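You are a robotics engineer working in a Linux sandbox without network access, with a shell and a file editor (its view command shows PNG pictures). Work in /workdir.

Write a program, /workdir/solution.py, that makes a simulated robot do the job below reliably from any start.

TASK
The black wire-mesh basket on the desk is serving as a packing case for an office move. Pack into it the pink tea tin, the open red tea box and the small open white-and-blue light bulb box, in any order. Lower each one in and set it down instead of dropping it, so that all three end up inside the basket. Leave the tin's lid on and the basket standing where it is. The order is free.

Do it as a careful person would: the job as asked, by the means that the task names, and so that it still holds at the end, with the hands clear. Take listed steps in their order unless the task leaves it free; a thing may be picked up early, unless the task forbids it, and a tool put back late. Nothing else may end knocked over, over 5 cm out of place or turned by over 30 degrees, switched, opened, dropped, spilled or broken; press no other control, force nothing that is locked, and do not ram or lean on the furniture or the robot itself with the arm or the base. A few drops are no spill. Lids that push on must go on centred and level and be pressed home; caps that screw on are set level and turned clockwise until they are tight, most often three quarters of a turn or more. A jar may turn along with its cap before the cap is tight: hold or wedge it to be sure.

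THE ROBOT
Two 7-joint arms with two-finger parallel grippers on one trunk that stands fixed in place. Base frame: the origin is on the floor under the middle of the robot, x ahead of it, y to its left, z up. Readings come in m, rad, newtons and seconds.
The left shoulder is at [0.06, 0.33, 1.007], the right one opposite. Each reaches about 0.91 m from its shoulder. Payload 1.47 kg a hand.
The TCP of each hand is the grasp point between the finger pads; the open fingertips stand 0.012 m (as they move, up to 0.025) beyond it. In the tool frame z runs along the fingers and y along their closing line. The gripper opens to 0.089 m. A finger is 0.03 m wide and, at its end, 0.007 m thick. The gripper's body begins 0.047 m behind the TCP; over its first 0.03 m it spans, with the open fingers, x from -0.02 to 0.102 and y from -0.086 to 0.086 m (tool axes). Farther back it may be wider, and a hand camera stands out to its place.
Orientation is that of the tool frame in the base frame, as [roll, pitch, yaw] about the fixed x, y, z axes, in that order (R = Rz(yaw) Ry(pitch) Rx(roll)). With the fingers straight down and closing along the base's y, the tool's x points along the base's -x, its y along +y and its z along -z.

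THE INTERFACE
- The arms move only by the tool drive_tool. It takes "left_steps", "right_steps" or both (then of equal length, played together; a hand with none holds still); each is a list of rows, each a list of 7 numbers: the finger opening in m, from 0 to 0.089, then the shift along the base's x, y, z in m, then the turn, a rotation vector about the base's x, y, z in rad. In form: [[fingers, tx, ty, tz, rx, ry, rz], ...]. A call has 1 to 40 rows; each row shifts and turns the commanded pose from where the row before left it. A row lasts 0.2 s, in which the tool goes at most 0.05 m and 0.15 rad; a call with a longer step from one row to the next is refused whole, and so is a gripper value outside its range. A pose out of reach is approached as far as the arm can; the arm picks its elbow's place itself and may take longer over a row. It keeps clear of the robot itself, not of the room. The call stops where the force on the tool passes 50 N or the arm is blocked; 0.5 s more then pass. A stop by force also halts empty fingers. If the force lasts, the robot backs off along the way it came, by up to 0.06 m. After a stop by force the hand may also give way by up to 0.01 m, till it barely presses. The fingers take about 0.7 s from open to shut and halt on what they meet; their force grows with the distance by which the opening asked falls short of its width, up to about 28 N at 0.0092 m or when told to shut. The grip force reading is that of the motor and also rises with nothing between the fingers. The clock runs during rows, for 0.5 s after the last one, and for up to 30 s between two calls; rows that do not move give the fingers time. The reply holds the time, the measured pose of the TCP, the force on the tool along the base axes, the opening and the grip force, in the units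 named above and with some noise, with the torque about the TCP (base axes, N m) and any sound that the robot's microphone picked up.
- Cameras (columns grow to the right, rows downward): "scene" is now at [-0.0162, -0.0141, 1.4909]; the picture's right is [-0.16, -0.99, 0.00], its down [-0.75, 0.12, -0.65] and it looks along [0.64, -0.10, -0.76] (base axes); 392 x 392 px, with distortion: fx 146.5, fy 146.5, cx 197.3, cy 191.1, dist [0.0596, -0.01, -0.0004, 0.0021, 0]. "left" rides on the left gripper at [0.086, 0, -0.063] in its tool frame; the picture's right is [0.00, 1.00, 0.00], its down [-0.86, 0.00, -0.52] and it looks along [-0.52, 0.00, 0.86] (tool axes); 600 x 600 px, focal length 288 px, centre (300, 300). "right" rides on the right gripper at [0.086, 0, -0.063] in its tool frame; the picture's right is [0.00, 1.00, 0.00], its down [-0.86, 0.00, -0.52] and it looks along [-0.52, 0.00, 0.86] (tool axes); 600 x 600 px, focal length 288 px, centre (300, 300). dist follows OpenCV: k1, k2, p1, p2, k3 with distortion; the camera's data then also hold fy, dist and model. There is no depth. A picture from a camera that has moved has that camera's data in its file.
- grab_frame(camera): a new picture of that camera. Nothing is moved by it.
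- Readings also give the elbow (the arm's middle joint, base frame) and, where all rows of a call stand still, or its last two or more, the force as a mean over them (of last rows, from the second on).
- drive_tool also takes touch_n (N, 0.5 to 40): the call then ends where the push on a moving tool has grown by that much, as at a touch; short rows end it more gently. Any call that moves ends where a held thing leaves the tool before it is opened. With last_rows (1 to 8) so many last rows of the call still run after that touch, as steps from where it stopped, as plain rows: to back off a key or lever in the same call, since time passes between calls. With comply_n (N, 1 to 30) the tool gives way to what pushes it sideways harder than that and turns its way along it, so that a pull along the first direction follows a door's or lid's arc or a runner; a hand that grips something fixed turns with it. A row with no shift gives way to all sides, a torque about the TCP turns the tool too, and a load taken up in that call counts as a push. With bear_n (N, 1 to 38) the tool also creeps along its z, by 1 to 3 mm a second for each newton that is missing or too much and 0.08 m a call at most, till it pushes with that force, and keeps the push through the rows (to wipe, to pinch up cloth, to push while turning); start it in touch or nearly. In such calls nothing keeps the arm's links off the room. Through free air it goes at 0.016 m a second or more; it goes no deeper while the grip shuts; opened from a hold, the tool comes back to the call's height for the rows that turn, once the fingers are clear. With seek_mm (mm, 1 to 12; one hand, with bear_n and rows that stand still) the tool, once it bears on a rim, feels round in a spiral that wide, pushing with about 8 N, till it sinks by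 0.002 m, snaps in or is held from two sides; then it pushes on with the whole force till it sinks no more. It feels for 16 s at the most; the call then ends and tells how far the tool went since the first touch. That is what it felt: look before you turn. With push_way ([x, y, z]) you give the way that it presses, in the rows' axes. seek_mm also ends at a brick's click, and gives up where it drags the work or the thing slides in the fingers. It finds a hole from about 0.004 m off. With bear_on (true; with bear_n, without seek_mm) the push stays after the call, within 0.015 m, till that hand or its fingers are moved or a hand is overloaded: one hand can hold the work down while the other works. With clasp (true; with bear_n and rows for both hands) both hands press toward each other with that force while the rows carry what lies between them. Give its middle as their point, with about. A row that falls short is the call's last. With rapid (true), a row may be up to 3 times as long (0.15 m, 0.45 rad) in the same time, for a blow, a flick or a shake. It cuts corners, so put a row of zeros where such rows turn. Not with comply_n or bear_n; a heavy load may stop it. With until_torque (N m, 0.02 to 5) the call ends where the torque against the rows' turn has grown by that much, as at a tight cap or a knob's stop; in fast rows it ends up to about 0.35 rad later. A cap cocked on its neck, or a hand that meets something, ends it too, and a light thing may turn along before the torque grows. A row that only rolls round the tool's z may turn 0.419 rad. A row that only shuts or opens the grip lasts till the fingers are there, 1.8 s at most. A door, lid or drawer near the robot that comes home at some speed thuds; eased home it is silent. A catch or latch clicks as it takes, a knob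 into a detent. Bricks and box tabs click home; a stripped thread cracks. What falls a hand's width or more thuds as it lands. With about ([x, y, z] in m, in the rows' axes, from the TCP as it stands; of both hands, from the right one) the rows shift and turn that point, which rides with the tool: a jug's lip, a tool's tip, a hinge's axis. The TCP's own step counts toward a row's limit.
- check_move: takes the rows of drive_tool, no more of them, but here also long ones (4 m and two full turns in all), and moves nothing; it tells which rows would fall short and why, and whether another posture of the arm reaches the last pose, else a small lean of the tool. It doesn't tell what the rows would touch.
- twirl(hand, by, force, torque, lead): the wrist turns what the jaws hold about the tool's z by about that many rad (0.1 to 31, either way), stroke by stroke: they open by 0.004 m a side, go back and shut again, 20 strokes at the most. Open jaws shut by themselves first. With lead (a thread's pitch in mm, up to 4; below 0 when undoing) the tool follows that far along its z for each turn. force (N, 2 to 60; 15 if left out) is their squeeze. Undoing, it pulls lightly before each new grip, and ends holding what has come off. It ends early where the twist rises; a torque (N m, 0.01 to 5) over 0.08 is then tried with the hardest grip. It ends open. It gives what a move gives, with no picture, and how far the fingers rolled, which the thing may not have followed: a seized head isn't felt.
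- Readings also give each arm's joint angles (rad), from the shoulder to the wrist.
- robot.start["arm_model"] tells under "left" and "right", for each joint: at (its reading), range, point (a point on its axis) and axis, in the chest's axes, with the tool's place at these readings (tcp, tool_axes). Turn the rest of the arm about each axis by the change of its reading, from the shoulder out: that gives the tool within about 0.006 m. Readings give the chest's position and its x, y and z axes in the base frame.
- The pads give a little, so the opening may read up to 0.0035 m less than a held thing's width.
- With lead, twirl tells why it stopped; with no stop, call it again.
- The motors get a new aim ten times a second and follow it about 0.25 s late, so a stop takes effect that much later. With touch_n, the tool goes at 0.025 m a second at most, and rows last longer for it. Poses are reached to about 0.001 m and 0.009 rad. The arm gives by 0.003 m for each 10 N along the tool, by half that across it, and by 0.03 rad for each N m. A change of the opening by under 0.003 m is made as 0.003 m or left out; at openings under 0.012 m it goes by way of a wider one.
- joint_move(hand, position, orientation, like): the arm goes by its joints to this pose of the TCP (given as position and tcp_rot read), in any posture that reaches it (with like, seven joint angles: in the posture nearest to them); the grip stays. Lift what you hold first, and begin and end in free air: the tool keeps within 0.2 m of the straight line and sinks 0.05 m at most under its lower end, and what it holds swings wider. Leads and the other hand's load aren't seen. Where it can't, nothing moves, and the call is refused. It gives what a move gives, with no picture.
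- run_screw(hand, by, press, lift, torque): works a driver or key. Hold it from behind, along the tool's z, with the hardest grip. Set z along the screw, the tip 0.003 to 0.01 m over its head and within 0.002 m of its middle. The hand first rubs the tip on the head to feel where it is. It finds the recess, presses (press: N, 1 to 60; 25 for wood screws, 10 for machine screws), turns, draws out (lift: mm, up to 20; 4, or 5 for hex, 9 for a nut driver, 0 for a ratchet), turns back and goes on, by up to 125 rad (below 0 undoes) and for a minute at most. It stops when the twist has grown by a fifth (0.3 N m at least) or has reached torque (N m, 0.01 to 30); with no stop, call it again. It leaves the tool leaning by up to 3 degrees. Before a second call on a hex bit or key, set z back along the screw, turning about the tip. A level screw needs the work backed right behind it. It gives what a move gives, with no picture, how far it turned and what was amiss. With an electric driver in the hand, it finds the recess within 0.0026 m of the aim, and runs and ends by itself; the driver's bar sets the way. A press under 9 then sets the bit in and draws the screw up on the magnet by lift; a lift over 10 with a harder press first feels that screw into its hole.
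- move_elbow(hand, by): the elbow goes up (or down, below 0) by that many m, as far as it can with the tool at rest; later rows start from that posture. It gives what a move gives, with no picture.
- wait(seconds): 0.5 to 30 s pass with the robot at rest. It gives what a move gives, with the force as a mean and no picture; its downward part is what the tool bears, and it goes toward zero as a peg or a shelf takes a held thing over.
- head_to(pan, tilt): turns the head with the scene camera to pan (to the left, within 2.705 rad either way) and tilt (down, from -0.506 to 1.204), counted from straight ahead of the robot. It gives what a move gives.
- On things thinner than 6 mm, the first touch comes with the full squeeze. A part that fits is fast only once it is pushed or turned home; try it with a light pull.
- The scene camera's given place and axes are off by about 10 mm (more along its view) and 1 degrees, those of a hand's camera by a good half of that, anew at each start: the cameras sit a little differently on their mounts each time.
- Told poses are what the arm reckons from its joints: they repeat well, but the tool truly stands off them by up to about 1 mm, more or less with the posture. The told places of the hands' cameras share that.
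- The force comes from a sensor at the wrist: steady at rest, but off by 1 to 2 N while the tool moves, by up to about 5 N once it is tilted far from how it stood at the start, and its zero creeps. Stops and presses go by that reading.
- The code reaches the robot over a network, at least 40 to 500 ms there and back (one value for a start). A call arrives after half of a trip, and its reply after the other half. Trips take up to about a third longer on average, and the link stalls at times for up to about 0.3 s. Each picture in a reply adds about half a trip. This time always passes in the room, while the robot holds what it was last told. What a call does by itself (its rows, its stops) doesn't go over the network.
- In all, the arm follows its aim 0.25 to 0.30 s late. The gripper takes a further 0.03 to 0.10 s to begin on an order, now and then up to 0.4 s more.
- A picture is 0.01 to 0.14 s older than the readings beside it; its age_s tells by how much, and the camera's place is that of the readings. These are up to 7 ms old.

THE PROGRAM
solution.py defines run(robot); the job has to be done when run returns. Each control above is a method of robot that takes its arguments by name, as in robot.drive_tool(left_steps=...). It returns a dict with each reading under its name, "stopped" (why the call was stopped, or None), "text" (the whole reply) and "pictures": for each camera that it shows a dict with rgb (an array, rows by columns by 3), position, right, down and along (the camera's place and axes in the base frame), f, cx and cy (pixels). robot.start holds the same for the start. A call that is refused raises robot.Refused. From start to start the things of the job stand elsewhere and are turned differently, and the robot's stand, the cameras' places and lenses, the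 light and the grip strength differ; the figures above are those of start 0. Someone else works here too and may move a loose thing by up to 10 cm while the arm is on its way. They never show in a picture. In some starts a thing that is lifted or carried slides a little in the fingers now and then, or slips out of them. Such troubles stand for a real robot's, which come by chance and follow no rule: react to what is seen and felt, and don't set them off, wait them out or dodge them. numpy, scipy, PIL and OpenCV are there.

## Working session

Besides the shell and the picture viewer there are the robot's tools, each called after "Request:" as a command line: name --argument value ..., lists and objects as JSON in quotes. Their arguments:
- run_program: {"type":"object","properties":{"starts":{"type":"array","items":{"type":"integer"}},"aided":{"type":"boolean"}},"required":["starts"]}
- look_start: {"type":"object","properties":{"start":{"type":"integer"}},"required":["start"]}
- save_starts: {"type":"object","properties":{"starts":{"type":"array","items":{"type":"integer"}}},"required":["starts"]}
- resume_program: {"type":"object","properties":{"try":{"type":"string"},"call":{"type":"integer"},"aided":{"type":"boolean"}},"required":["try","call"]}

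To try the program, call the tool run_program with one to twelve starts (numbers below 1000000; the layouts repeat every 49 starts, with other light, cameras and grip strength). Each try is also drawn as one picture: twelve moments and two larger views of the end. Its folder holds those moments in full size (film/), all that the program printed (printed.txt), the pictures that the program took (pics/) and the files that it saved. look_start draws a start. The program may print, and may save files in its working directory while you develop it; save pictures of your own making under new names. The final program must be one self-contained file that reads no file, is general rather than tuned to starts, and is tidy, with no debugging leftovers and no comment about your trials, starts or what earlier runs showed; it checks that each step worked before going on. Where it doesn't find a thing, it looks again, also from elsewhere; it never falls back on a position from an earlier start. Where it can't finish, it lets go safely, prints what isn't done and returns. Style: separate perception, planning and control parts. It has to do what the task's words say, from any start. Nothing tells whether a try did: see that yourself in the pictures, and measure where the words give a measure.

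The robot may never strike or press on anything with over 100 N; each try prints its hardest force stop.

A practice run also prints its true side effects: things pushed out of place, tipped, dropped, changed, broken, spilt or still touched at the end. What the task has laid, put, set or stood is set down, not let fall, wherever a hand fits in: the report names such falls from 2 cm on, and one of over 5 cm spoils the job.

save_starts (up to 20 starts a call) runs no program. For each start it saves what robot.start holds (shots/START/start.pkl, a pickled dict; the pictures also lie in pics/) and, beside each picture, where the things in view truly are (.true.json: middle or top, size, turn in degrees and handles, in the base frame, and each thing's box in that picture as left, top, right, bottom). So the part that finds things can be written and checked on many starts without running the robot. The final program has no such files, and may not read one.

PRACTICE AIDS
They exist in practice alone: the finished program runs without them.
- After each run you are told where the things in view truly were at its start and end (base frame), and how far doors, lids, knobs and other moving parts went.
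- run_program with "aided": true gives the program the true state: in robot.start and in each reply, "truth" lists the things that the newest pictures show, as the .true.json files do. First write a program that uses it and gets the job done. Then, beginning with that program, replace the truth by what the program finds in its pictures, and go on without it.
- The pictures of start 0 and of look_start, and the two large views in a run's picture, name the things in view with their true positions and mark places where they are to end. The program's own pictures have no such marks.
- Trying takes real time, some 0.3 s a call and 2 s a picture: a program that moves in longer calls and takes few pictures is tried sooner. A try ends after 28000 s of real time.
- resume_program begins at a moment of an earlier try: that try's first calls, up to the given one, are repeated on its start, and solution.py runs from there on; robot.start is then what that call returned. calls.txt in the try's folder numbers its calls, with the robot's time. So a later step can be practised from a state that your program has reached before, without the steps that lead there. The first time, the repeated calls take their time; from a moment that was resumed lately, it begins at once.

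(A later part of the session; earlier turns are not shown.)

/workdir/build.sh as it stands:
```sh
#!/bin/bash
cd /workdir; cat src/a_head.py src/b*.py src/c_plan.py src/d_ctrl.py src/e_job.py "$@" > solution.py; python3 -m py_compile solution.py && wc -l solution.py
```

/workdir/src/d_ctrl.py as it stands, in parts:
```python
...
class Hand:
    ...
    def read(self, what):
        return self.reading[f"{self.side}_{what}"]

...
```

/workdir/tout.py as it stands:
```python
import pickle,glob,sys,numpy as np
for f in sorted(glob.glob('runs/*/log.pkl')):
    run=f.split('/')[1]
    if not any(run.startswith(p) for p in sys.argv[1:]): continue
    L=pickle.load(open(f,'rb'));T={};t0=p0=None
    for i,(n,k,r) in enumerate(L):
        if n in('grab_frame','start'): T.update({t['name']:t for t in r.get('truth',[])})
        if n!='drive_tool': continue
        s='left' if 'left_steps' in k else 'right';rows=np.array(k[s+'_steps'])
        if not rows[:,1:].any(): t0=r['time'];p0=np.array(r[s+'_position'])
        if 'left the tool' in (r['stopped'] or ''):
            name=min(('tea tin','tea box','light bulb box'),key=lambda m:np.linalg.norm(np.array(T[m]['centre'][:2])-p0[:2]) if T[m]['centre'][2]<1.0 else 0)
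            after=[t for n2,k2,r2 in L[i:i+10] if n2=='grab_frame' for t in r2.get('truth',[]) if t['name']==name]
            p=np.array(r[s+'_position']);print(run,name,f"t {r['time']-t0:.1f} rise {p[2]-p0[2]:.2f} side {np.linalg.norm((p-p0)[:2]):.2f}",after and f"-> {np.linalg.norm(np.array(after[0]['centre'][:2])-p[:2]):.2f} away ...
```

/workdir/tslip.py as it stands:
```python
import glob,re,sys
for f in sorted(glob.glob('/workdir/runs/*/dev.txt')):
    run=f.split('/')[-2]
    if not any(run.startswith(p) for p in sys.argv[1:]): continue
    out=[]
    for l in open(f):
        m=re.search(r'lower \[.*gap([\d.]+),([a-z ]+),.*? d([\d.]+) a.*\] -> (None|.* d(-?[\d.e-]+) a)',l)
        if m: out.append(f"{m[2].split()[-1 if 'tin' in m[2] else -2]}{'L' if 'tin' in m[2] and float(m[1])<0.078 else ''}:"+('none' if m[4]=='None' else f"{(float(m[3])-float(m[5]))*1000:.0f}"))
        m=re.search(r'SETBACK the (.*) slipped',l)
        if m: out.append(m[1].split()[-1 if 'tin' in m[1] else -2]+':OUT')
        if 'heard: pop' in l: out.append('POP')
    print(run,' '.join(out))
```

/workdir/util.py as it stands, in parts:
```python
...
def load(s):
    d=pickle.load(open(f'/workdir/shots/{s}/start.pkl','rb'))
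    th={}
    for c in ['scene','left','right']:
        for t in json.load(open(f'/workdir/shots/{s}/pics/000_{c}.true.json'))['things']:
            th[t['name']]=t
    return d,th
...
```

Request:
run_program --starts '[600,596,612,613,614,615,616,617,618,619,620,621]' --aided true

```text
start 600: the program ran to its end; ended at 246 s after 104 calls; force stops 0; side effects: none; picture: runs/040_start600/film.png
truly, at the start (base frame, m): tea tin middle [0.682, -0.334, 0.806], turned -78.0 degrees; waste paper basket middle [0.561, -0.092, 0.895], turned 51.0 degrees; tea box middle [0.499, -0.433, 0.789], turned -55.0 degrees; light bulb box middle [0.624, 0.344, 0.809], turned 156.0 degrees
truly, at the end (base frame, m): tea tin middle [0.572, -0.09, 0.912], turned 108.0 degrees; waste paper basket middle [0.561, -0.092, 0.895], turned 51.0 degrees; tea box middle [0.571, -0.088, 0.99], turned 121.0 degrees; light bulb box middle [0.571, -0.089, 0.813], turned -60.0 degrees
truly, parts that move: camera card door turns from 0 (shut) to 110 (open) degrees: 0 at the start, 0 to 0 on the way, 0 at the end; shutter button slides from 0 (shut) to 2 (open) mm: -0 at the start, -0 to -0 on the way, -0 at the end; camera view key slides from 0 (shut) to 1 (open) mm: -0 at the start, -0 to -0 on the way, -0 at the end; camera thumb wheel turns from 0 (shut) to 360 (open) degrees: -0 at the start, -0 to -0 on the way, -0 at the end; touchpad slides from 0 (shut) to 1 (open) mm: -0 at the start, -0 to -0 on the way, -0 at the end; top pedestal drawer slides from 0 (shut) to 455 (open) mm: 0 at the start, 0 to 0 on the way, 0 at the end; main mouse button slides from 0 (shut) to 1 (open) mm: -0 at the start, -0 to -0 on the way, -0 at the end;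 second alt key slides from 0 (shut) to 1 (open) mm: -0 at the start, -0 to -0 on the way, -0 at the end

start 596: the program ran to its end; ended at 283 s after 123 calls; force stops 0; side effects: none; picture: runs/040_start596/film.png
truly, at the start (base frame, m): tea tin middle [0.58, -0.305, 0.806], turned 49.0 degrees; waste paper basket middle [0.634, -0.075, 0.895], turned 82.0 degrees; tea box middle [0.533, -0.509, 0.789], turned 138.0 degrees; light bulb box middle [0.576, 0.253, 0.809], turned 5.0 degrees
truly, at the end (base frame, m): tea tin middle [0.635, -0.073, 0.909], turned 177.0 degrees; waste paper basket middle [0.634, -0.075, 0.895], turned 82.0 degrees; tea box middle [0.631, -0.072, 0.985], turned 177.0 degrees; light bulb box middle [0.634, -0.077, 0.813], turned 180.0 degrees
truly, parts that move: touchpad slides from 0 (shut) to 1 (open) mm: -0 at the start, -0 to -0 on the way, -0 at the end; menu key slides from 0 (shut) to 1 (open) mm: -0 at the start, -0 to -0 on the way, -0 at the end; right arrow key slides from 0 (shut) to 1 (open) mm: -0 at the start, -0 to -0 on the way, -0 at the end; down arrow key slides from 0 (shut) to 1 (open) mm: -0 at the start, -0 to -0 on the way, -0 at the end; end key slides from 0 (shut) to 1 (open) mm: -0 at the start, -0 to -0 on the way, -0 at the end; second control key slides from 0 (shut) to 1 (open) mm: -0 at the start, -0 to -0 on the way, -0 at the end; up arrow key slides from 0 (shut) to 1 (open) mm: -0 at the start, -0 to -0 on the way, -0 at the end; home key slides from 0 (shut) to 1 (open) mm: -0 at the start, -0 to -0 on the way, -0 at the end

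start 612: the program ran to its end; ended at 281 s after 120 calls; force stops 0; side effects: none; picture: runs/040_start612/film.png
truly, at the start (base frame, m): tea tin middle [0.571, -0.47, 0.806], turned -4.0 degrees; waste paper basket middle [0.552, 0.002, 0.895], turned -82.0 degrees; tea box middle [0.608, -0.309, 0.789], turned 67.0 degrees; light bulb box middle [0.519, 0.414, 0.809], turned 115.0 degrees
truly, at the end (base frame, m): tea tin middle [0.551, 0.004, 0.912], turned 91.0 degrees; waste paper basket middle [0.552, 0.002, 0.895], turned -82.0 degrees; tea box middle [0.553, 0.005, 0.99], turned 1.0 degrees; light bulb box middle [0.553, 0.002, 0.813], turned 180.0 degrees
truly, parts that move: camera card door turns from 0 (shut) to 110 (open) degrees: 0 at the start, 0 to 0 on the way, 0 at the end; shutter button slides from 0 (shut) to 2 (open) mm: -0 at the start, -0 to -0 on the way, -0 at the end; camera view key slides from 0 (shut) to 1 (open) mm: -0 at the start, -0 to -0 on the way, -0 at the end; camera thumb wheel turns from 0 (shut) to 360 (open) degrees: -0 at the start, -0 to -0 on the way, -0 at the end; touchpad slides from 0 (shut) to 1 (open) mm: -0 at the start, -0 to -0 on the way, -0 at the end; left arrow key slides from 0 (shut) to 1 (open) mm: -0 at the start, -0 to -0 on the way, -0 at the end; down arrow key slides from 0 (shut) to 1 (open) mm: -0 at the start, -0 to -0 on the way, -0 at the end; right arrow key slides from 0 (shut) to 1 (open) mm: -0 at the start, -0 to -0 on the way, -0 at the end
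Looking again: the tea box slipped out of the fingers.

start 613: the program ran to its end; ended at 238 s after 104 calls; force stops 0; side effects: none; picture: runs/040_start613/film.png
truly, at the start (base frame, m): tea tin middle [0.635, -0.215, 0.806], turned 49.0 degrees; waste paper basket middle [0.576, 0.096, 0.895], turned -117.0 degrees; tea box middle [0.511, -0.404, 0.789], turned 71.0 degrees; light bulb box middle [0.592, 0.4, 0.809], turned 111.0 degrees
truly, at the end (base frame, m): tea tin middle [0.578, 0.095, 0.912], turned 90.0 degrees; waste paper basket middle [0.576, 0.096, 0.895], turned -117.0 degrees; tea box middle [0.573, 0.096, 0.99], turned 0.0 degrees; light bulb box middle [0.576, 0.093, 0.813], turned 179.0 degrees
truly, parts that move: camera card door turns from 0 (shut) to 110 (open) degrees: 0 at the start, 0 to 0 on the way, 0 at the end; shutter button slides from 0 (shut) to 2 (open) mm: -0 at the start, -0 to -0 on the way, -0 at the end; camera view key slides from 0 (shut) to 1 (open) mm: -0 at the start, -0 to -0 on the way, -0 at the end; camera thumb wheel turns from 0 (shut) to 360 (open) degrees: -0 at the start, -0 to -0 on the way, -0 at the end; touchpad slides from 0 (shut) to 1 (open) mm: -0 at the start, -0 to -0 on the way, -0 at the end; top pedestal drawer slides from 0 (shut) to 455 (open) mm: 0 at the start, 0 to 0 on the way, 0 at the end; alt key slides from 0 (shut) to 1 (open) mm: -0 at the start, -0 to -0 on the way, -0 at the end; space bar slides from 0 (shut) to 1 (open) mm: -0 at the start, -0 to -0 on the way, -0 at the end

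start 614: the program ran to its end; ended at 287 s after 122 calls; force stops 0; side effects: none; picture: runs/040_start614/film.png
truly, at the start (base frame, m): tea tin middle [0.643, -0.524, 0.806], turned -50.0 degrees; waste paper basket middle [0.633, -0.16, 0.895], turned 3.0 degrees; tea box middle [0.501, -0.488, 0.789], turned 59.0 degrees; light bulb box middle [0.514, 0.026, 0.809], turned -77.0 degrees
truly, at the end (base frame, m): tea tin middle [0.634, -0.166, 0.909], turned 177.0 degrees; waste paper basket middle [0.633, -0.16, 0.895], turned 3.0 degrees; tea box middle [0.635, -0.163, 0.987], turned 87.0 degrees; light bulb box middle [0.633, -0.165, 0.813], turned 178.0 degrees
truly, parts that move: touchpad slides from 0 (shut) to 1 (open) mm: -0 at the start, -0 to -0 on the way, -0 at the end; space bar slides from 0 (shut) to 1 (open) mm: -0 at the start, -0 to -0 on the way, -0 at the end; main mouse button slides from 0 (shut) to 1 (open) mm: -0 at the start, -0 to -0 on the way, -0 at the end; scroll wheel turns from 0 (shut) to 360 (open) degrees: -0 at the start, -0 to -0 on the way, -0 at the end; menu mouse button slides from 0 (shut) to 1 (open) mm: -0 at the start, -0 to -0 on the way, -0 at the end; second control key slides from 0 (shut) to 1 (open) mm: -0 at the start, -0 to -0 on the way, -0 at the end; second shift key slides from 0 (shut) to 1 (open) mm: -0 at the start, -0 to -0 on the way, -0 at the end; second alt key slides from 0 (shut) to 1 (open) mm: -0 at the start, -0 to -0 on the way, -0 at the end
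Looking again: the tea tin slipped out of the fingers.

start 615: the program ran to its end; ended at 577 s after 223 calls; force stops 0; side effects: none; picture: runs/040_start615/film.png
truly, at the start (base frame, m): tea tin middle [0.621, -0.329, 0.806], turned -70.0 degrees; waste paper basket middle [0.665, 0.108, 0.895], turned 88.0 degrees; tea box middle [0.606, -0.19, 0.789], turned -73.0 degrees; light bulb box middle [0.463, 0.284, 0.809], turned -25.0 degrees
truly, at the end (base frame, m): tea tin middle [0.67, 0.116, 0.909], turned 8.0 degrees; waste paper basket middle [0.665, 0.108, 0.895], turned 88.0 degrees; tea box middle [0.671, 0.116, 0.987], turned 89.0 degrees; light bulb box middle [0.668, 0.11, 0.813], turned 180.0 degrees
truly, parts that move: touchpad slides from 0 (shut) to 1 (open) mm: -0 at the start, -0 to -0 on the way, -0 at the end; alt key slides from 0 (shut) to 1 (open) mm: -0 at the start, -0 to -0 on the way, -0 at the end; menu key slides from 0 (shut) to 1 (open) mm: -0 at the start, -0 to -0 on the way, -0 at the end; function key slides from 0 (shut) to 1 (open) mm: -0 at the start, -0 to -0 on the way, -0 at the end; control key slides from 0 (shut) to 1 (open) mm: -0 at the start, -0 to -0 on the way, -0 at the end; letter c key slides from 0 (shut) to 1 (open) mm: -0 at the start, -0 to -0 on the way, -0 at the end; letter x key slides from 0 (shut) to 1 (open) mm: -0 at the start, -0 to -0 on the way, -0 at the end; letter v key slides from 0 (shut) to 1 (open) mm: -0 at the start, -0 to -0 on the way, -0 at the end
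Looking again: the tea tin slipped out of the fingers.
Looking again: the tea tin slipped out of the fingers.
Looking again: the tea box slipped out of the fingers.
Looking again: the tea box slipped out of the fingers.

start 616: the program ran to its end; ended at 230 s after 104 calls; force stops 0; side effects: none; picture: runs/040_start616/film.png
truly, at the start (base frame, m): tea tin middle [0.635, -0.424, 0.806], turned 153.0 degrees; waste paper basket middle [0.567, 0.018, 0.895], turned 93.0 degrees; tea box middle [0.467, -0.359, 0.789], turned 56.0 degrees; light bulb box middle [0.456, 0.3, 0.809], turned 116.0 degrees
truly, at the end (base frame, m): tea tin middle [0.568, 0.021, 0.909], turned 179.0 degrees; waste paper basket middle [0.567, 0.018, 0.895], turned 93.0 degrees; tea box middle [0.571, 0.019, 0.985], turned 1.0 degrees; light bulb box middle [0.568, 0.017, 0.813], turned 179.0 degrees
truly, parts that move: touchpad slides from 0 (shut) to 1 (open) mm: -0 at the start, -0 to -0 on the way, -0 at the end; left arrow key slides from 0 (shut) to 1 (open) mm: -0 at the start, -0 to -0 on the way, -0 at the end; down arrow key slides from 0 (shut) to 1 (open) mm: -0 at the start, -0 to -0 on the way, -0 at the end; right arrow key slides from 0 (shut) to 1 (open) mm: -0 at the start, -0 to -0 on the way, -0 at the end; second control key slides from 0 (shut) to 1 (open) mm: -0 at the start, -0 to -0 on the way, -0 at the end; second alt key slides from 0 (shut) to 1 (open) mm: -0 at the start, -0 to -0 on the way, -0 at the end; home key slides from 0 (shut) to 1 (open) mm: -0 at the start, -0 to -0 on the way, -0 at the end; up arrow key slides from 0 (shut) to 1 (open) mm: -0 at the start, -0 to -0 on the way, -0 at the end

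start 617: the program ran to its end; ended at 287 s after 123 calls; force stops 0; side effects: none; picture: runs/040_start617/film.png
truly, at the start (base frame, m): tea tin middle [0.568, -0.528, 0.806], turned -131.0 degrees; waste paper basket middle [0.617, -0.09, 0.895], turned -84.0 degrees; tea box middle [0.475, -0.364, 0.789], turned -169.0 degrees; light bulb box middle [0.517, 0.245, 0.809], turned 149.0 degrees
truly, at the end (base frame, m): tea tin middle [0.618, -0.092, 0.909], turned -71.0 degrees; waste paper basket middle [0.617, -0.09, 0.895], turned -84.0 degrees; tea box middle [0.619, -0.093, 0.987], turned -89.0 degrees; light bulb box middle [0.618, -0.09, 0.813], turned 0.0 degrees
truly, parts that move: touchpad slides from 0 (shut) to 1 (open) mm: -0 at the start, -0 to -0 on the way, -0 at the end; main mouse button slides from 0 (shut) to 1 (open) mm: -0 at the start, -0 to -0 on the way, -0 at the end; menu mouse button slides from 0 (shut) to 1 (open) mm: -0 at the start, -0 to -0 on the way, -0 at the end; scroll wheel turns from 0 (shut) to 360 (open) degrees: -0 at the start, -0 to -0 on the way, -0 at the end; night mode button slides from 0 (shut) to 1 (open) mm: -0 at the start, -0 to -0 on the way, -0 at the end; monitor power button slides from 0 (shut) to 1 (open) mm: -0 at the start, -0 to -0 on the way, -0 at the end; right arrow key slides from 0 (shut) to 1 (open) mm: -0 at the start, -0 to -0 on the way, -0 at the end; down arrow key slides from 0 (shut) to 1 (open) mm: -0 at the start, -0 to -0 on the way, -0 at the end

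start 618: the program ran to its end; ended at 393 s after 181 calls; force stops 0; side effects: none; picture: runs/040_start618/film.png
truly, at the start (base frame, m): tea tin middle [0.682, -0.384, 0.806], turned -49.0 degrees; waste paper basket middle [0.667, 0.128, 0.895], turned -99.0 degrees; tea box middle [0.509, -0.353, 0.789], turned 10.0 degrees; light bulb box middle [0.612, 0.341, 0.809], turned -61.0 degrees
truly, at the end (base frame, m): tea tin middle [0.666, 0.128, 0.909], turned -178.0 degrees; waste paper basket middle [0.667, 0.128, 0.895], turned -99.0 degrees; tea box middle [0.665, 0.126, 0.987], turned -87.0 degrees; light bulb box middle [0.665, 0.13, 0.813], turned -180.0 degrees
truly, parts that move: camera card door turns from 0 (shut) to 110 (open) degrees: 0 at the start, 0 to 0 on the way, 0 at the end; shutter button slides from 0 (shut) to 2 (open) mm: -0 at the start, -0 to -0 on the way, -0 at the end; camera view key slides from 0 (shut) to 1 (open) mm: -0 at the start, -0 to -0 on the way, -0 at the end; camera thumb wheel turns from 0 (shut) to 360 (open) degrees: -0 at the start, -0 to -0 on the way, -0 at the end; menu key slides from 0 (shut) to 1 (open) mm: -0 at the start, -0 to -0 on the way, -0 at the end; alt key slides from 0 (shut) to 1 (open) mm: -0 at the start, -0 to -0 on the way, -0 at the end; touchpad slides from 0 (shut) to 1 (open) mm: -0 at the start, -0 to -0 on the way, -0 at the end; letter z key slides from 0 (shut) to 1 (open) mm: -0 at the start, -0 to -0 on the way, -0 at the end
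Looking again: the tea tin slipped out of the fingers.
Looking again: the tea tin slipped out of the fingers.

start 619: the program ran to its end; ended at 244 s after 104 calls; force stops 0; side effects: none; picture: runs/040_start619/film.png
truly, at the start (base frame, m): tea tin middle [0.564, -0.279, 0.806], turned -105.0 degrees; waste paper basket middle [0.517, 0.047, 0.895], turned -166.0 degrees; tea box middle [0.429, -0.211, 0.789], turned -1.0 degrees; light bulb box middle [0.435, 0.466, 0.809], turned 5.0 degrees
truly, at the end (base frame, m): tea tin middle [0.519, 0.049, 0.912], turned -113.0 degrees; waste paper basket middle [0.517, 0.047, 0.895], turned -166.0 degrees; tea box middle [0.519, 0.047, 0.99], turned 91.0 degrees; light bulb box middle [0.518, 0.048, 0.813], turned 90.0 degrees
truly, parts that move: camera card door turns from 0 (shut) to 110 (open) degrees: 0 at the start, 0 to 0 on the way, 0 at the end; shutter button slides from 0 (shut) to 2 (open) mm: -0 at the start, -0 to -0 on the way, -0 at the end; camera view key slides from 0 (shut) to 1 (open) mm: -0 at the start, -0 to -0 on the way, -0 at the end; camera thumb wheel turns from 0 (shut) to 360 (open) degrees: -0 at the start, -0 to -0 on the way, -0 at the end; camera erase key slides from 0 (shut) to 1 (open) mm: -0 at the start, -0 to -0 on the way, -0 at the end; top pedestal drawer slides from 0 (shut) to 455 (open) mm: 0 at the start, 0 to 0 on the way, 0 at the end; touchpad slides from 0 (shut) to 1 (open) mm: -0 at the start, -0 to -0 on the way, -0 at the end; space bar slides from 0 (shut) to 1 (open) mm: -0 at the start, -0 to -0 on the way, -0 at the end

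start 620: the program ran to its end; ended at 329 s after 165 calls; force stops 0; side effects: none; picture: runs/040_start620/film.png
truly, at the start (base frame, m): tea tin middle [0.588, -0.142, 0.806], turned 106.0 degrees; waste paper basket middle [0.505, 0.171, 0.895], turned -14.0 degrees; tea box middle [0.426, -0.025, 0.789], turned 2.0 degrees; light bulb box middle [0.636, 0.521, 0.809], turned -130.0 degrees
truly, at the end (base frame, m): tea tin middle [0.505, 0.162, 0.912], turned -119.0 degrees; waste paper basket middle [0.505, 0.171, 0.895], turned -14.0 degrees; tea box middle [0.502, 0.163, 0.987], turned 180.0 degrees; light bulb box middle [0.507, 0.166, 0.813], turned -89.0 degrees; lid middle [0.505, 0.213, 0.912], turned -119.0 degrees
truly, parts that move: shutter button slides from 0 (shut) to 2 (open) mm: -0 at the start, -0 to -0 on the way, -0 at the end; camera card door turns from 0 (shut) to 110 (open) degrees: 0 at the start, 0 to 0 on the way, 0 at the end; camera thumb wheel turns from 0 (shut) to 360 (open) degrees: -0 at the start, -0 to -0 on the way, -0 at the end; top pedestal drawer slides from 0 (shut) to 455 (open) mm: 0 at the start, 0 to 0 on the way, 0 at the end; touchpad slides from 0 (shut) to 1 (open) mm: -0 at the start, -0 to -0 on the way, -0 at the end; alt key slides from 0 (shut) to 1 (open) mm: -0 at the start, -0 to -0 on the way, -0 at the end; menu key slides from 0 (shut) to 1 (open) mm: -0 at the start, -0 to -0 on the way, -0 at the end; function key slides from 0 (shut) to 1 (open) mm: -0 at the start, -0 to -0 on the way, -0 at the end
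Looking again: the tea box slipped out of the fingers.
Looking again: the tea box slipped out of the fingers.
Looking again: the tea box slipped out of the fingers.

start 621: the program ran to its end; ended at 387 s after 189 calls; force stops 0; side effects: none; picture: runs/040_start621/film.png
truly, at the start (base frame, m): tea tin middle [0.587, -0.337, 0.806], turned -145.0 degrees; waste paper basket middle [0.605, 0.05, 0.895], turned -81.0 degrees; tea box middle [0.428, -0.333, 0.789], turned 123.0 degrees; light bulb box middle [0.573, 0.435, 0.809], turned -82.0 degrees
truly, at the end (base frame, m): tea tin middle [0.608, 0.049, 0.912], turned -92.0 degrees; waste paper basket middle [0.605, 0.05, 0.895], turned -81.0 degrees; tea box middle [0.606, 0.047, 0.984], turned 179.0 degrees; light bulb box middle [0.605, 0.05, 0.813], turned 0.0 degrees
truly, parts that move: shutter button slides from 0 (shut) to 2 (open) mm: -0 at the start, -0 to -0 on the way, -0 at the end; camera card door turns from 0 (shut) to 110 (open) degrees: 0 at the start, 0 to 0 on the way, 0 at the end; camera view key slides from 0 (shut) to 1 (open) mm: -0 at the start, -0 to -0 on the way, -0 at the end; camera thumb wheel turns from 0 (shut) to 360 (open) degrees: -0 at the start, -0 to -0 on the way, -0 at the end; top pedestal drawer slides from 0 (shut) to 455 (open) mm: 0 at the start, 0 to 0 on the way, 0 at the end; touchpad slides from 0 (shut) to 1 (open) mm: -0 at the start, -0 to -0 on the way, -0 at the end; space bar slides from 0 (shut) to 1 (open) mm: -0 at the start, -0 to -0 on the way, -0 at the end; second alt key slides from 0 (shut) to 1 (open) mm: -0 at the start, -0 to -0 on the way, -0 at the end
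Looking again: the tea tin slipped out of the fingers.
Looking again: the tea tin slipped out of the fingers.
Looking again: the tea box slipped out of the fingers.
Looking again: the tea box slipped out of the fingers.
Looking again: the tea box slipped out of the fingers.
```

```bash
cd /workdir && python3 tslip.py 040; python3 tout.py 040; grep -h -E "recentred" runs/040*/dev.txt | sed -E 's/.*cost[0-9.]+,(-?[0-9.]+)\].*(cost.*)/\1 \2/' | tr '\n' ';'; echo; grep -E "TRUTH|bed_down|lower|STOP|heard|recentred" runs/040_start620/dev.txt | cut -c1-330
```

```text
040_start596 bulb:6 bulb:5 tinL:-3 tea:6
040_start600 bulb:5 tinL:-0 tea:2
040_start612 bulb:8 tinL:3 tea:OUT tea:-4
040_start613 bulb:-0 tinL:-0 tea:-3
040_start614 bulb:32 tin:OUT tinL:2 tea:2
040_start615 bulb:17 tinL:6 tin:OUT tin:OUT tinL:1 tea:11 tea:OUT tea:OUT tea:-4
040_start616 bulb:-1 tinL:13 tea:1
040_start617 bulb:1 bulb:-0 tinL:-1 tea:-5
040_start618 bulb:8 tin:OUT tin:OUT tinL:-0 tinL:-1 tea:4 tea:3
040_start619 bulb:7 tinL:3 tea:13
040_start620 bulb:-1 tinL:3 tea:OUT tea:OUT tea:OUT tea:2
040_start621 bulb:8 tin:OUT tin:OUT tinL:-0 tea:OUT tea:OUT tea:OUT tea:8
040_start612 tea box t 3.8 rise 0.39 side 0.00 -> 0.00 away tilt 0 z 0.789
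040_start614 tea tin t 2.3 rise 0.16 side 0.00 -> 0.04 away tilt 88 z 0.789
040_start615 tea tin t 2.2 rise 0.12 side 0.05 -> 0.04 away tilt 88 z 0.789
040_start615 tea tin t 2.0 rise 0.10 side 0.03 -> 0.04 away tilt 88 z 0.789
040_start615 tea box t 2.8 rise 0.27 side 0.05 -> 0.00 away tilt 0 z 0.789
040_start615 tea box t 5.1 rise 0.39 side 0.04 -> 0.04 away tilt 0 z 0.789
040_start618 tea tin t 1.5 rise 0.10 side 0.00 -> 0.01 away tilt 88 z 0.789
040_start618 tea tin t 1.7 rise 0.10 side 0.00 -> 0.00 away tilt 88 z 0.789
040_start620 tea box t 4.6 rise 0.39 side 0.06 -> 0.02 away tilt 0 z 0.789
040_start620 tea box t 2.1 rise 0.21 side 0.04 -> 0.02 away tilt 90 z 0.82
040_start620 tea box t 9.5 rise 0.27 side 0.08 -> 0.05 away tilt 0 z 0.789
040_start621 tea tin t 1.4 rise 0.09 side 0.00 -> 0.00 away tilt 88 z 0.789
040_start621 tea tin t 1.8 rise 0.14 side 0.00 -> 0.07 away tilt 88 z 0.789
040_start621 tea box t 4.0 rise 0.39 side 0.04 -> 0.09 away tilt 90 z 0.783
040_start621 tea box t 3.4 rise 0.37 side 0.07 -> 0.06 away tilt 90 z 0.783
040_start621 tea box t 3.1 rise 0.37 side 0.04 -> 0.13 away tilt 90 z 0.783
-0.002 cost0.0 ;0.0 cost0.0 ;-0.004 cost0.0 ;0.002 cost0.0 ;-0.004 cost0.0 ;-0.006 cost0.0 ;0.0 cost0.0 ;0.002 cost0.0 ;0.0 cost0.0 ;0.0 cost0.0 ;-0.014 cost1.1 ;0.0 cost0.0 ;
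  82.0 #32 lower [left@[0.507 0.169 0.84 ] gap0.0608,light bulb box,left[0.507 0.17  0.841 1.571 0.25 ] d0.0320 a0.000 cost0.4,True] -> left[0.507 0.169 0.84  1.571 0.25 ] d0.0327 a0.000 cost0.4 
  82.0 #34 TRUTH before light bulb box light bulb box [0.507, 0.166, 0.813] yaw-89.0 tilt0 [0.754, 0.872]
  88.5 #40 TRUTH after light bulb box light bulb box [0.507, 0.166, 0.813] yaw-89.0 tilt0 [0.754, 0.872]
 145.9 #67 recentred [right[0.506 0.168 0.923 1.571 0.   ] d0.0320 a0.000 cost0.7,-0.014] -> right[0.506 0.175 0.923 1.571 0.   ] d0.0320 a0.014 cost1.1 
 162.5 #72 bed_down [] -> None right@[0.506 0.175 0.926] gap0.0736
 162.5 #72 lower [right@[0.506 0.175 0.926] gap0.0736,tea tin,right[0.506 0.168 0.923 1.571 0.   ] d0.0320 a0.000 cost0.7,True] -> right[0.506 0.175 0.926 1.571 0.   ] d0.0289 a0.014 cost1.1 
 162.5 #74 TRUTH before tea tin tea tin [0.506, 0.162, 0.912] yaw-109.0 tilt90 [0.875, 0.949] | light bulb box [0.507, 0.166, 0.813] yaw-89.0 tilt0 [0.754, 0.872]
 168.7 #80 TRUTH after tea tin tea tin [0.505, 0.162, 0.912] yaw-117.0 tilt90 [0.875, 0.949] | light bulb box [0.507, 0.166, 0.813] yaw-89.0 tilt0 [0.754, 0.872]
 190.3 #90 STOP stopped in row 4 (right hand): the held thing left the tool; the commanded pose is now the measured one
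 190.3 #90 heard: thud
 231.0 #114 STOP stopped in row 8 (right hand): the held thing left the tool; the commanded pose is now the measured one
 269.8 #133 STOP stopped in row 10 (right hand): the held thing left the tool; the commanded pose is now the measured one
 269.8 #133 heard: thud
 320.4 #156 bed_down [] -> None left@[0.505 0.163 1.003] gap0.0653
 320.4 #156 lower [left@[0.505 0.163 1.003] gap0.0653,tea box,left[ 0.505  0.162  1.001 -0.003  0.   ] d0.0320 a0.000 cost0.0,True] -> left[ 0.505  0.163  1.003 -0.003  0.   ] d0.0297 a0.000 cost0.0 
 320.4 #158 TRUTH before tea box tea tin [0.505, 0.162, 0.912] yaw-89.0 tilt90 [0.875, 0.949] | tea box [0.502, 0.163, 0.988] yaw180.0 tilt1 [0.948, 1.028] | light bulb box [0.507, 0.166, 0.813] yaw-89.0 tilt0 [0.754, 0.872]
 326.1 #164 TRUTH after tea box tea tin [0.505, 0.162, 0.912] yaw-119.0 tilt90 [0.875, 0.949] | tea box [0.502, 0.163, 0.987] yaw180.0 tilt0 [0.948, 1.027] | light bulb box [0.507, 0.166, 0.813] yaw-89.0 tilt0 [0.754, 0.872]
```

View /workdir/runs/040_start620/film.png

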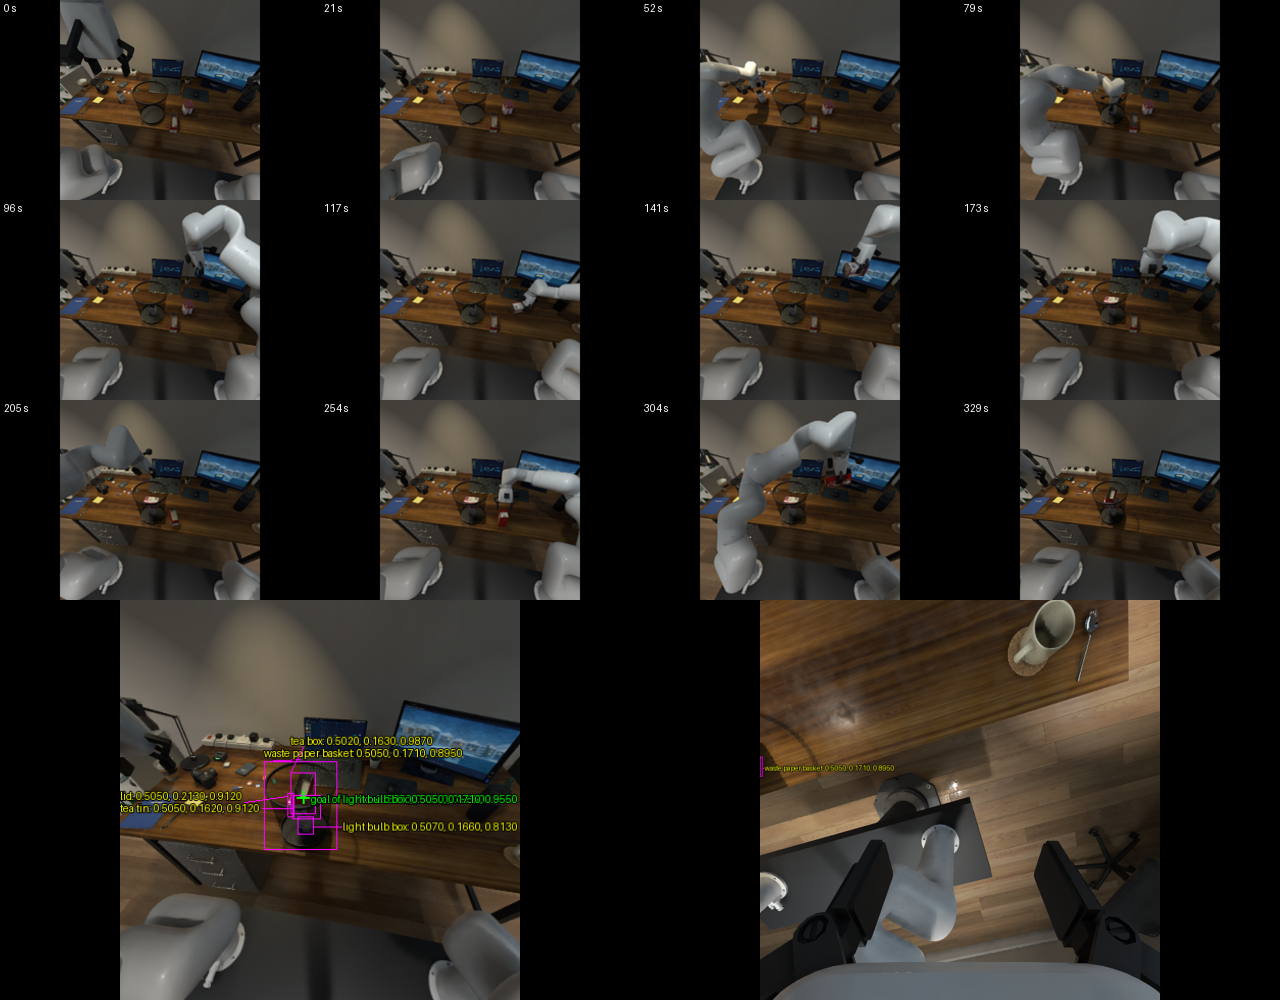

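```bash
cd /workdir && cat > tlid.py <<'E'
import pickle,glob,sys,numpy as np,json
for f in sorted(glob.glob('runs/*/log.pkl')):
    try: L=pickle.load(open(f,'rb'))
    except Exception: continue
    o=[]
    for i,(n,k,r) in enumerate(L):
        T={t['name']:t for t in r.get('truth',[])}
        if n in('grab_frame','start') and 'lid' in T and 'tea tin' in T:
            o.append((i,round(np.linalg.norm(np.array(T['lid']['centre'])-T['tea tin']['centre'])*1000,1),T['tea tin']['tilt']))
    if o: print(f.split('/')[1],len(o),o[:3],o[-1])
n=0
for f in glob.glob('shots/*/pics/*.true.json')+glob.glob('shots/*/*.true.json'):
    s=open(f).read()
    if '"lid"' in s: n+=1;g=f
print(n)
E
python3 tlid.py | tail -30; python3 - <<'E'
import pickle
L=pickle.load(open('/workdir/runs/040_start620/log.pkl','rb'))
for i in (0,74,80,158,164):
    for t in L[i][2].get('truth',[]):
        if t['name'] in('lid','tea tin'): print(i,t)
E
```

```text
029_start523 22 [(3, np.float64(51.0), 0), (5, np.float64(51.0), 0), (7, np.float64(51.0), 0)] (93, np.float64(50.0), 90)
029_start524 17 [(5, np.float64(51.0), 0), (14, np.float64(51.0), 0), (36, np.float64(51.0), 0)] (92, np.float64(51.5), 90)
029_start525 35 [(3, np.float64(51.0), 0), (7, np.float64(51.0), 0), (9, np.float64(51.0), 0)] (112, np.float64(51.1), 90)
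030_start526 41 [(5, np.float64(51.0), 0), (29, np.float64(51.0), 0), (36, np.float64(51.0), 0)] (166, np.float64(51.0), 90)
030_start527 32 [(3, np.float64(51.0), 0), (5, np.float64(51.0), 0), (7, np.float64(51.0), 0)] (107, np.float64(50.0), 90)
030_start528 31 [(3, np.float64(51.0), 0), (5, np.float64(51.0), 0), (7, np.float64(51.0), 0)] (93, np.float64(51.0), 90)
030_start529 28 [(3, np.float64(51.0), 0), (7, np.float64(51.0), 0), (9, np.float64(51.0), 0)] (130, np.float64(51.0), 90)
030_start539 30 [(3, np.float64(51.0), 0), (7, np.float64(51.0), 0), (9, np.float64(51.0), 0)] (126, np.float64(50.2), 90)
030_start540 30 [(5, np.float64(51.0), 0), (36, np.float64(51.0), 0), (42, np.float64(51.0), 0)] (132, np.float64(51.0), 90)
030_start541 22 [(7, np.float64(51.0), 0), (9, np.float64(51.0), 0), (30, np.float64(51.0), 0)] (93, np.float64(51.0), 90)
030_start546 23 [(5, np.float64(51.0), 0), (7, np.float64(51.0), 0), (9, np.float64(51.0), 0)] (148, np.float64(51.0), 90)
030_start548 21 [(5, np.float64(51.0), 0), (7, np.float64(51.0), 0), (9, np.float64(51.0), 0)] (93, np.float64(50.0), 90)
030_start554 19 [(9, np.float64(51.0), 0), (58, np.float64(51.0), 0), (63, np.float64(51.0), 0)] (114, np.float64(51.0), 90)
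030_start567 24 [(3, np.float64(51.0), 0), (7, np.float64(51.0), 0), (9, np.float64(51.0), 0)] (109, np.float64(50.0), 90)
030_start570 35 [(0, np.float64(51.0), 0), (3, np.float64(51.0), 0), (5, np.float64(51.0), 0)] (138, np.float64(50.0), 90)
033_start596 27 [(3, np.float64(51.0), 0), (5, np.float64(51.0), 0), (7, np.float64(51.0), 0)] (118, np.float64(50.0), 89)
033_start600 34 [(5, np.float64(51.0), 0), (7, np.float64(51.0), 0), (9, np.float64(51.0), 0)] (116, np.float64(51.1), 90)
040_start596 27 [(3, np.float64(51.0), 0), (5, np.float64(51.0), 0), (7, np.float64(51.0), 0)] (122, np.float64(51.1), 90)
040_start600 29 [(5, np.float64(51.0), 0), (7, np.float64(51.0), 0), (9, np.float64(51.0), 0)] (103, np.float64(50.8), 90)
040_start612 29 [(3, np.float64(51.0), 0), (7, np.float64(51.0), 0), (9, np.float64(51.0), 0)] (119, np.float64(51.0), 90)
040_start613 24 [(5, np.float64(51.0), 0), (7, np.float64(51.0), 0), (9, np.float64(51.0), 0)] (103, np.float64(51.0), 90)
040_start614 31 [(3, np.float64(51.0), 0), (9, np.float64(51.0), 0), (33, np.float64(51.0), 0)] (121, np.float64(50.1), 90)
040_start615 59 [(3, np.float64(51.0), 0), (5, np.float64(51.0), 0), (7, np.float64(51.0), 0)] (222, np.float64(50.0), 90)
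040_start616 25 [(3, np.float64(51.0), 0), (7, np.float64(51.0), 0), (9, np.float64(51.0), 0)] (103, np.float64(51.0), 90)
040_start617 22 [(3, np.float64(51.0), 0), (7, np.float64(51.0), 0), (9, np.float64(51.0), 0)] (122, np.float64(51.0), 90)
040_start618 42 [(7, np.float64(51.0), 0), (9, np.float64(51.0), 0), (44, np.float64(51.0), 0)] (180, np.float64(51.0), 89)
040_start619 28 [(3, np.float64(51.0), 0), (5, np.float64(51.0), 0), (7, np.float64(51.0), 0)] (103, np.float64(50.0), 90)
040_start620 47 [(5, np.float64(51.0), 0), (7, np.float64(51.0), 0), (33, np.float64(51.0), 0)] (164, np.float64(51.0), 90)
040_start621 36 [(3, np.float64(51.0), 0), (5, np.float64(51.0), 0), (7, np.float64(51.0), 0)] (188, np.float64(51.0), 90)
3
0 {'name': 'tea tin', 'centre': [0.588, -0.142, 0.806], 'size': [0.074, 0.074, 0.113], 'yaw': 106.0, 'tilt': 0, 'foot_top_z': [0.75, 0.863]}
74 {'name': 'tea tin', 'centre': [0.506, 0.162, 0.912], 'size': [0.074, 0.074, 0.113], 'yaw': -109.0, 'tilt': 90, 'foot_top_z': [0.875, 0.949]}
74 {'name': 'lid', 'centre': [0.506, 0.213, 0.912], 'size': [0.082, 0.082, 0.018], 'yaw': -109.0, 'tilt': 90, 'foot_top_z': [0.871, 0.953]}
80 {'name': 'tea tin', 'centre': [0.505, 0.162, 0.912], 'size': [0.074, 0.074, 0.113], 'yaw': -117.0, 'tilt': 90, 'foot_top_z': [0.875, 0.949]}
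80 {'name': 'lid', 'centre': [0.505, 0.213, 0.912], 'size': [0.082, 0.082, 0.018], 'yaw': -117.0, 'tilt': 90, 'foot_top_z': [0.871, 0.953]}
158 {'name': 'tea tin', 'centre': [0.505, 0.162, 0.912], 'size': [0.074, 0.074, 0.113], 'yaw': -89.0, 'tilt': 90, 'foot_top_z': [0.875, 0.949]}
158 {'name': 'lid', 'centre': [0.506, 0.213, 0.912], 'size': [0.082, 0.082, 0.018], 'yaw': -89.0, 'tilt': 90, 'foot_top_z': [0.871, 0.953]}
164 {'name': 'tea tin', 'centre': [0.505, 0.162, 0.912], 'size': [0.074, 0.074, 0.113], 'yaw': -119.0, 'tilt': 90, 'foot_top_z': [0.875, 0.949]}
164 {'name': 'lid', 'centre': [0.505, 0.213, 0.912], 'size': [0.082, 0.082, 0.018], 'yaw': -119.0, 'tilt': 90, 'foot_top_z': [0.871, 0.953]}
```

```bash
cd /workdir && ./build.sh src/dev.py
```

```text
1643 solution.py
```

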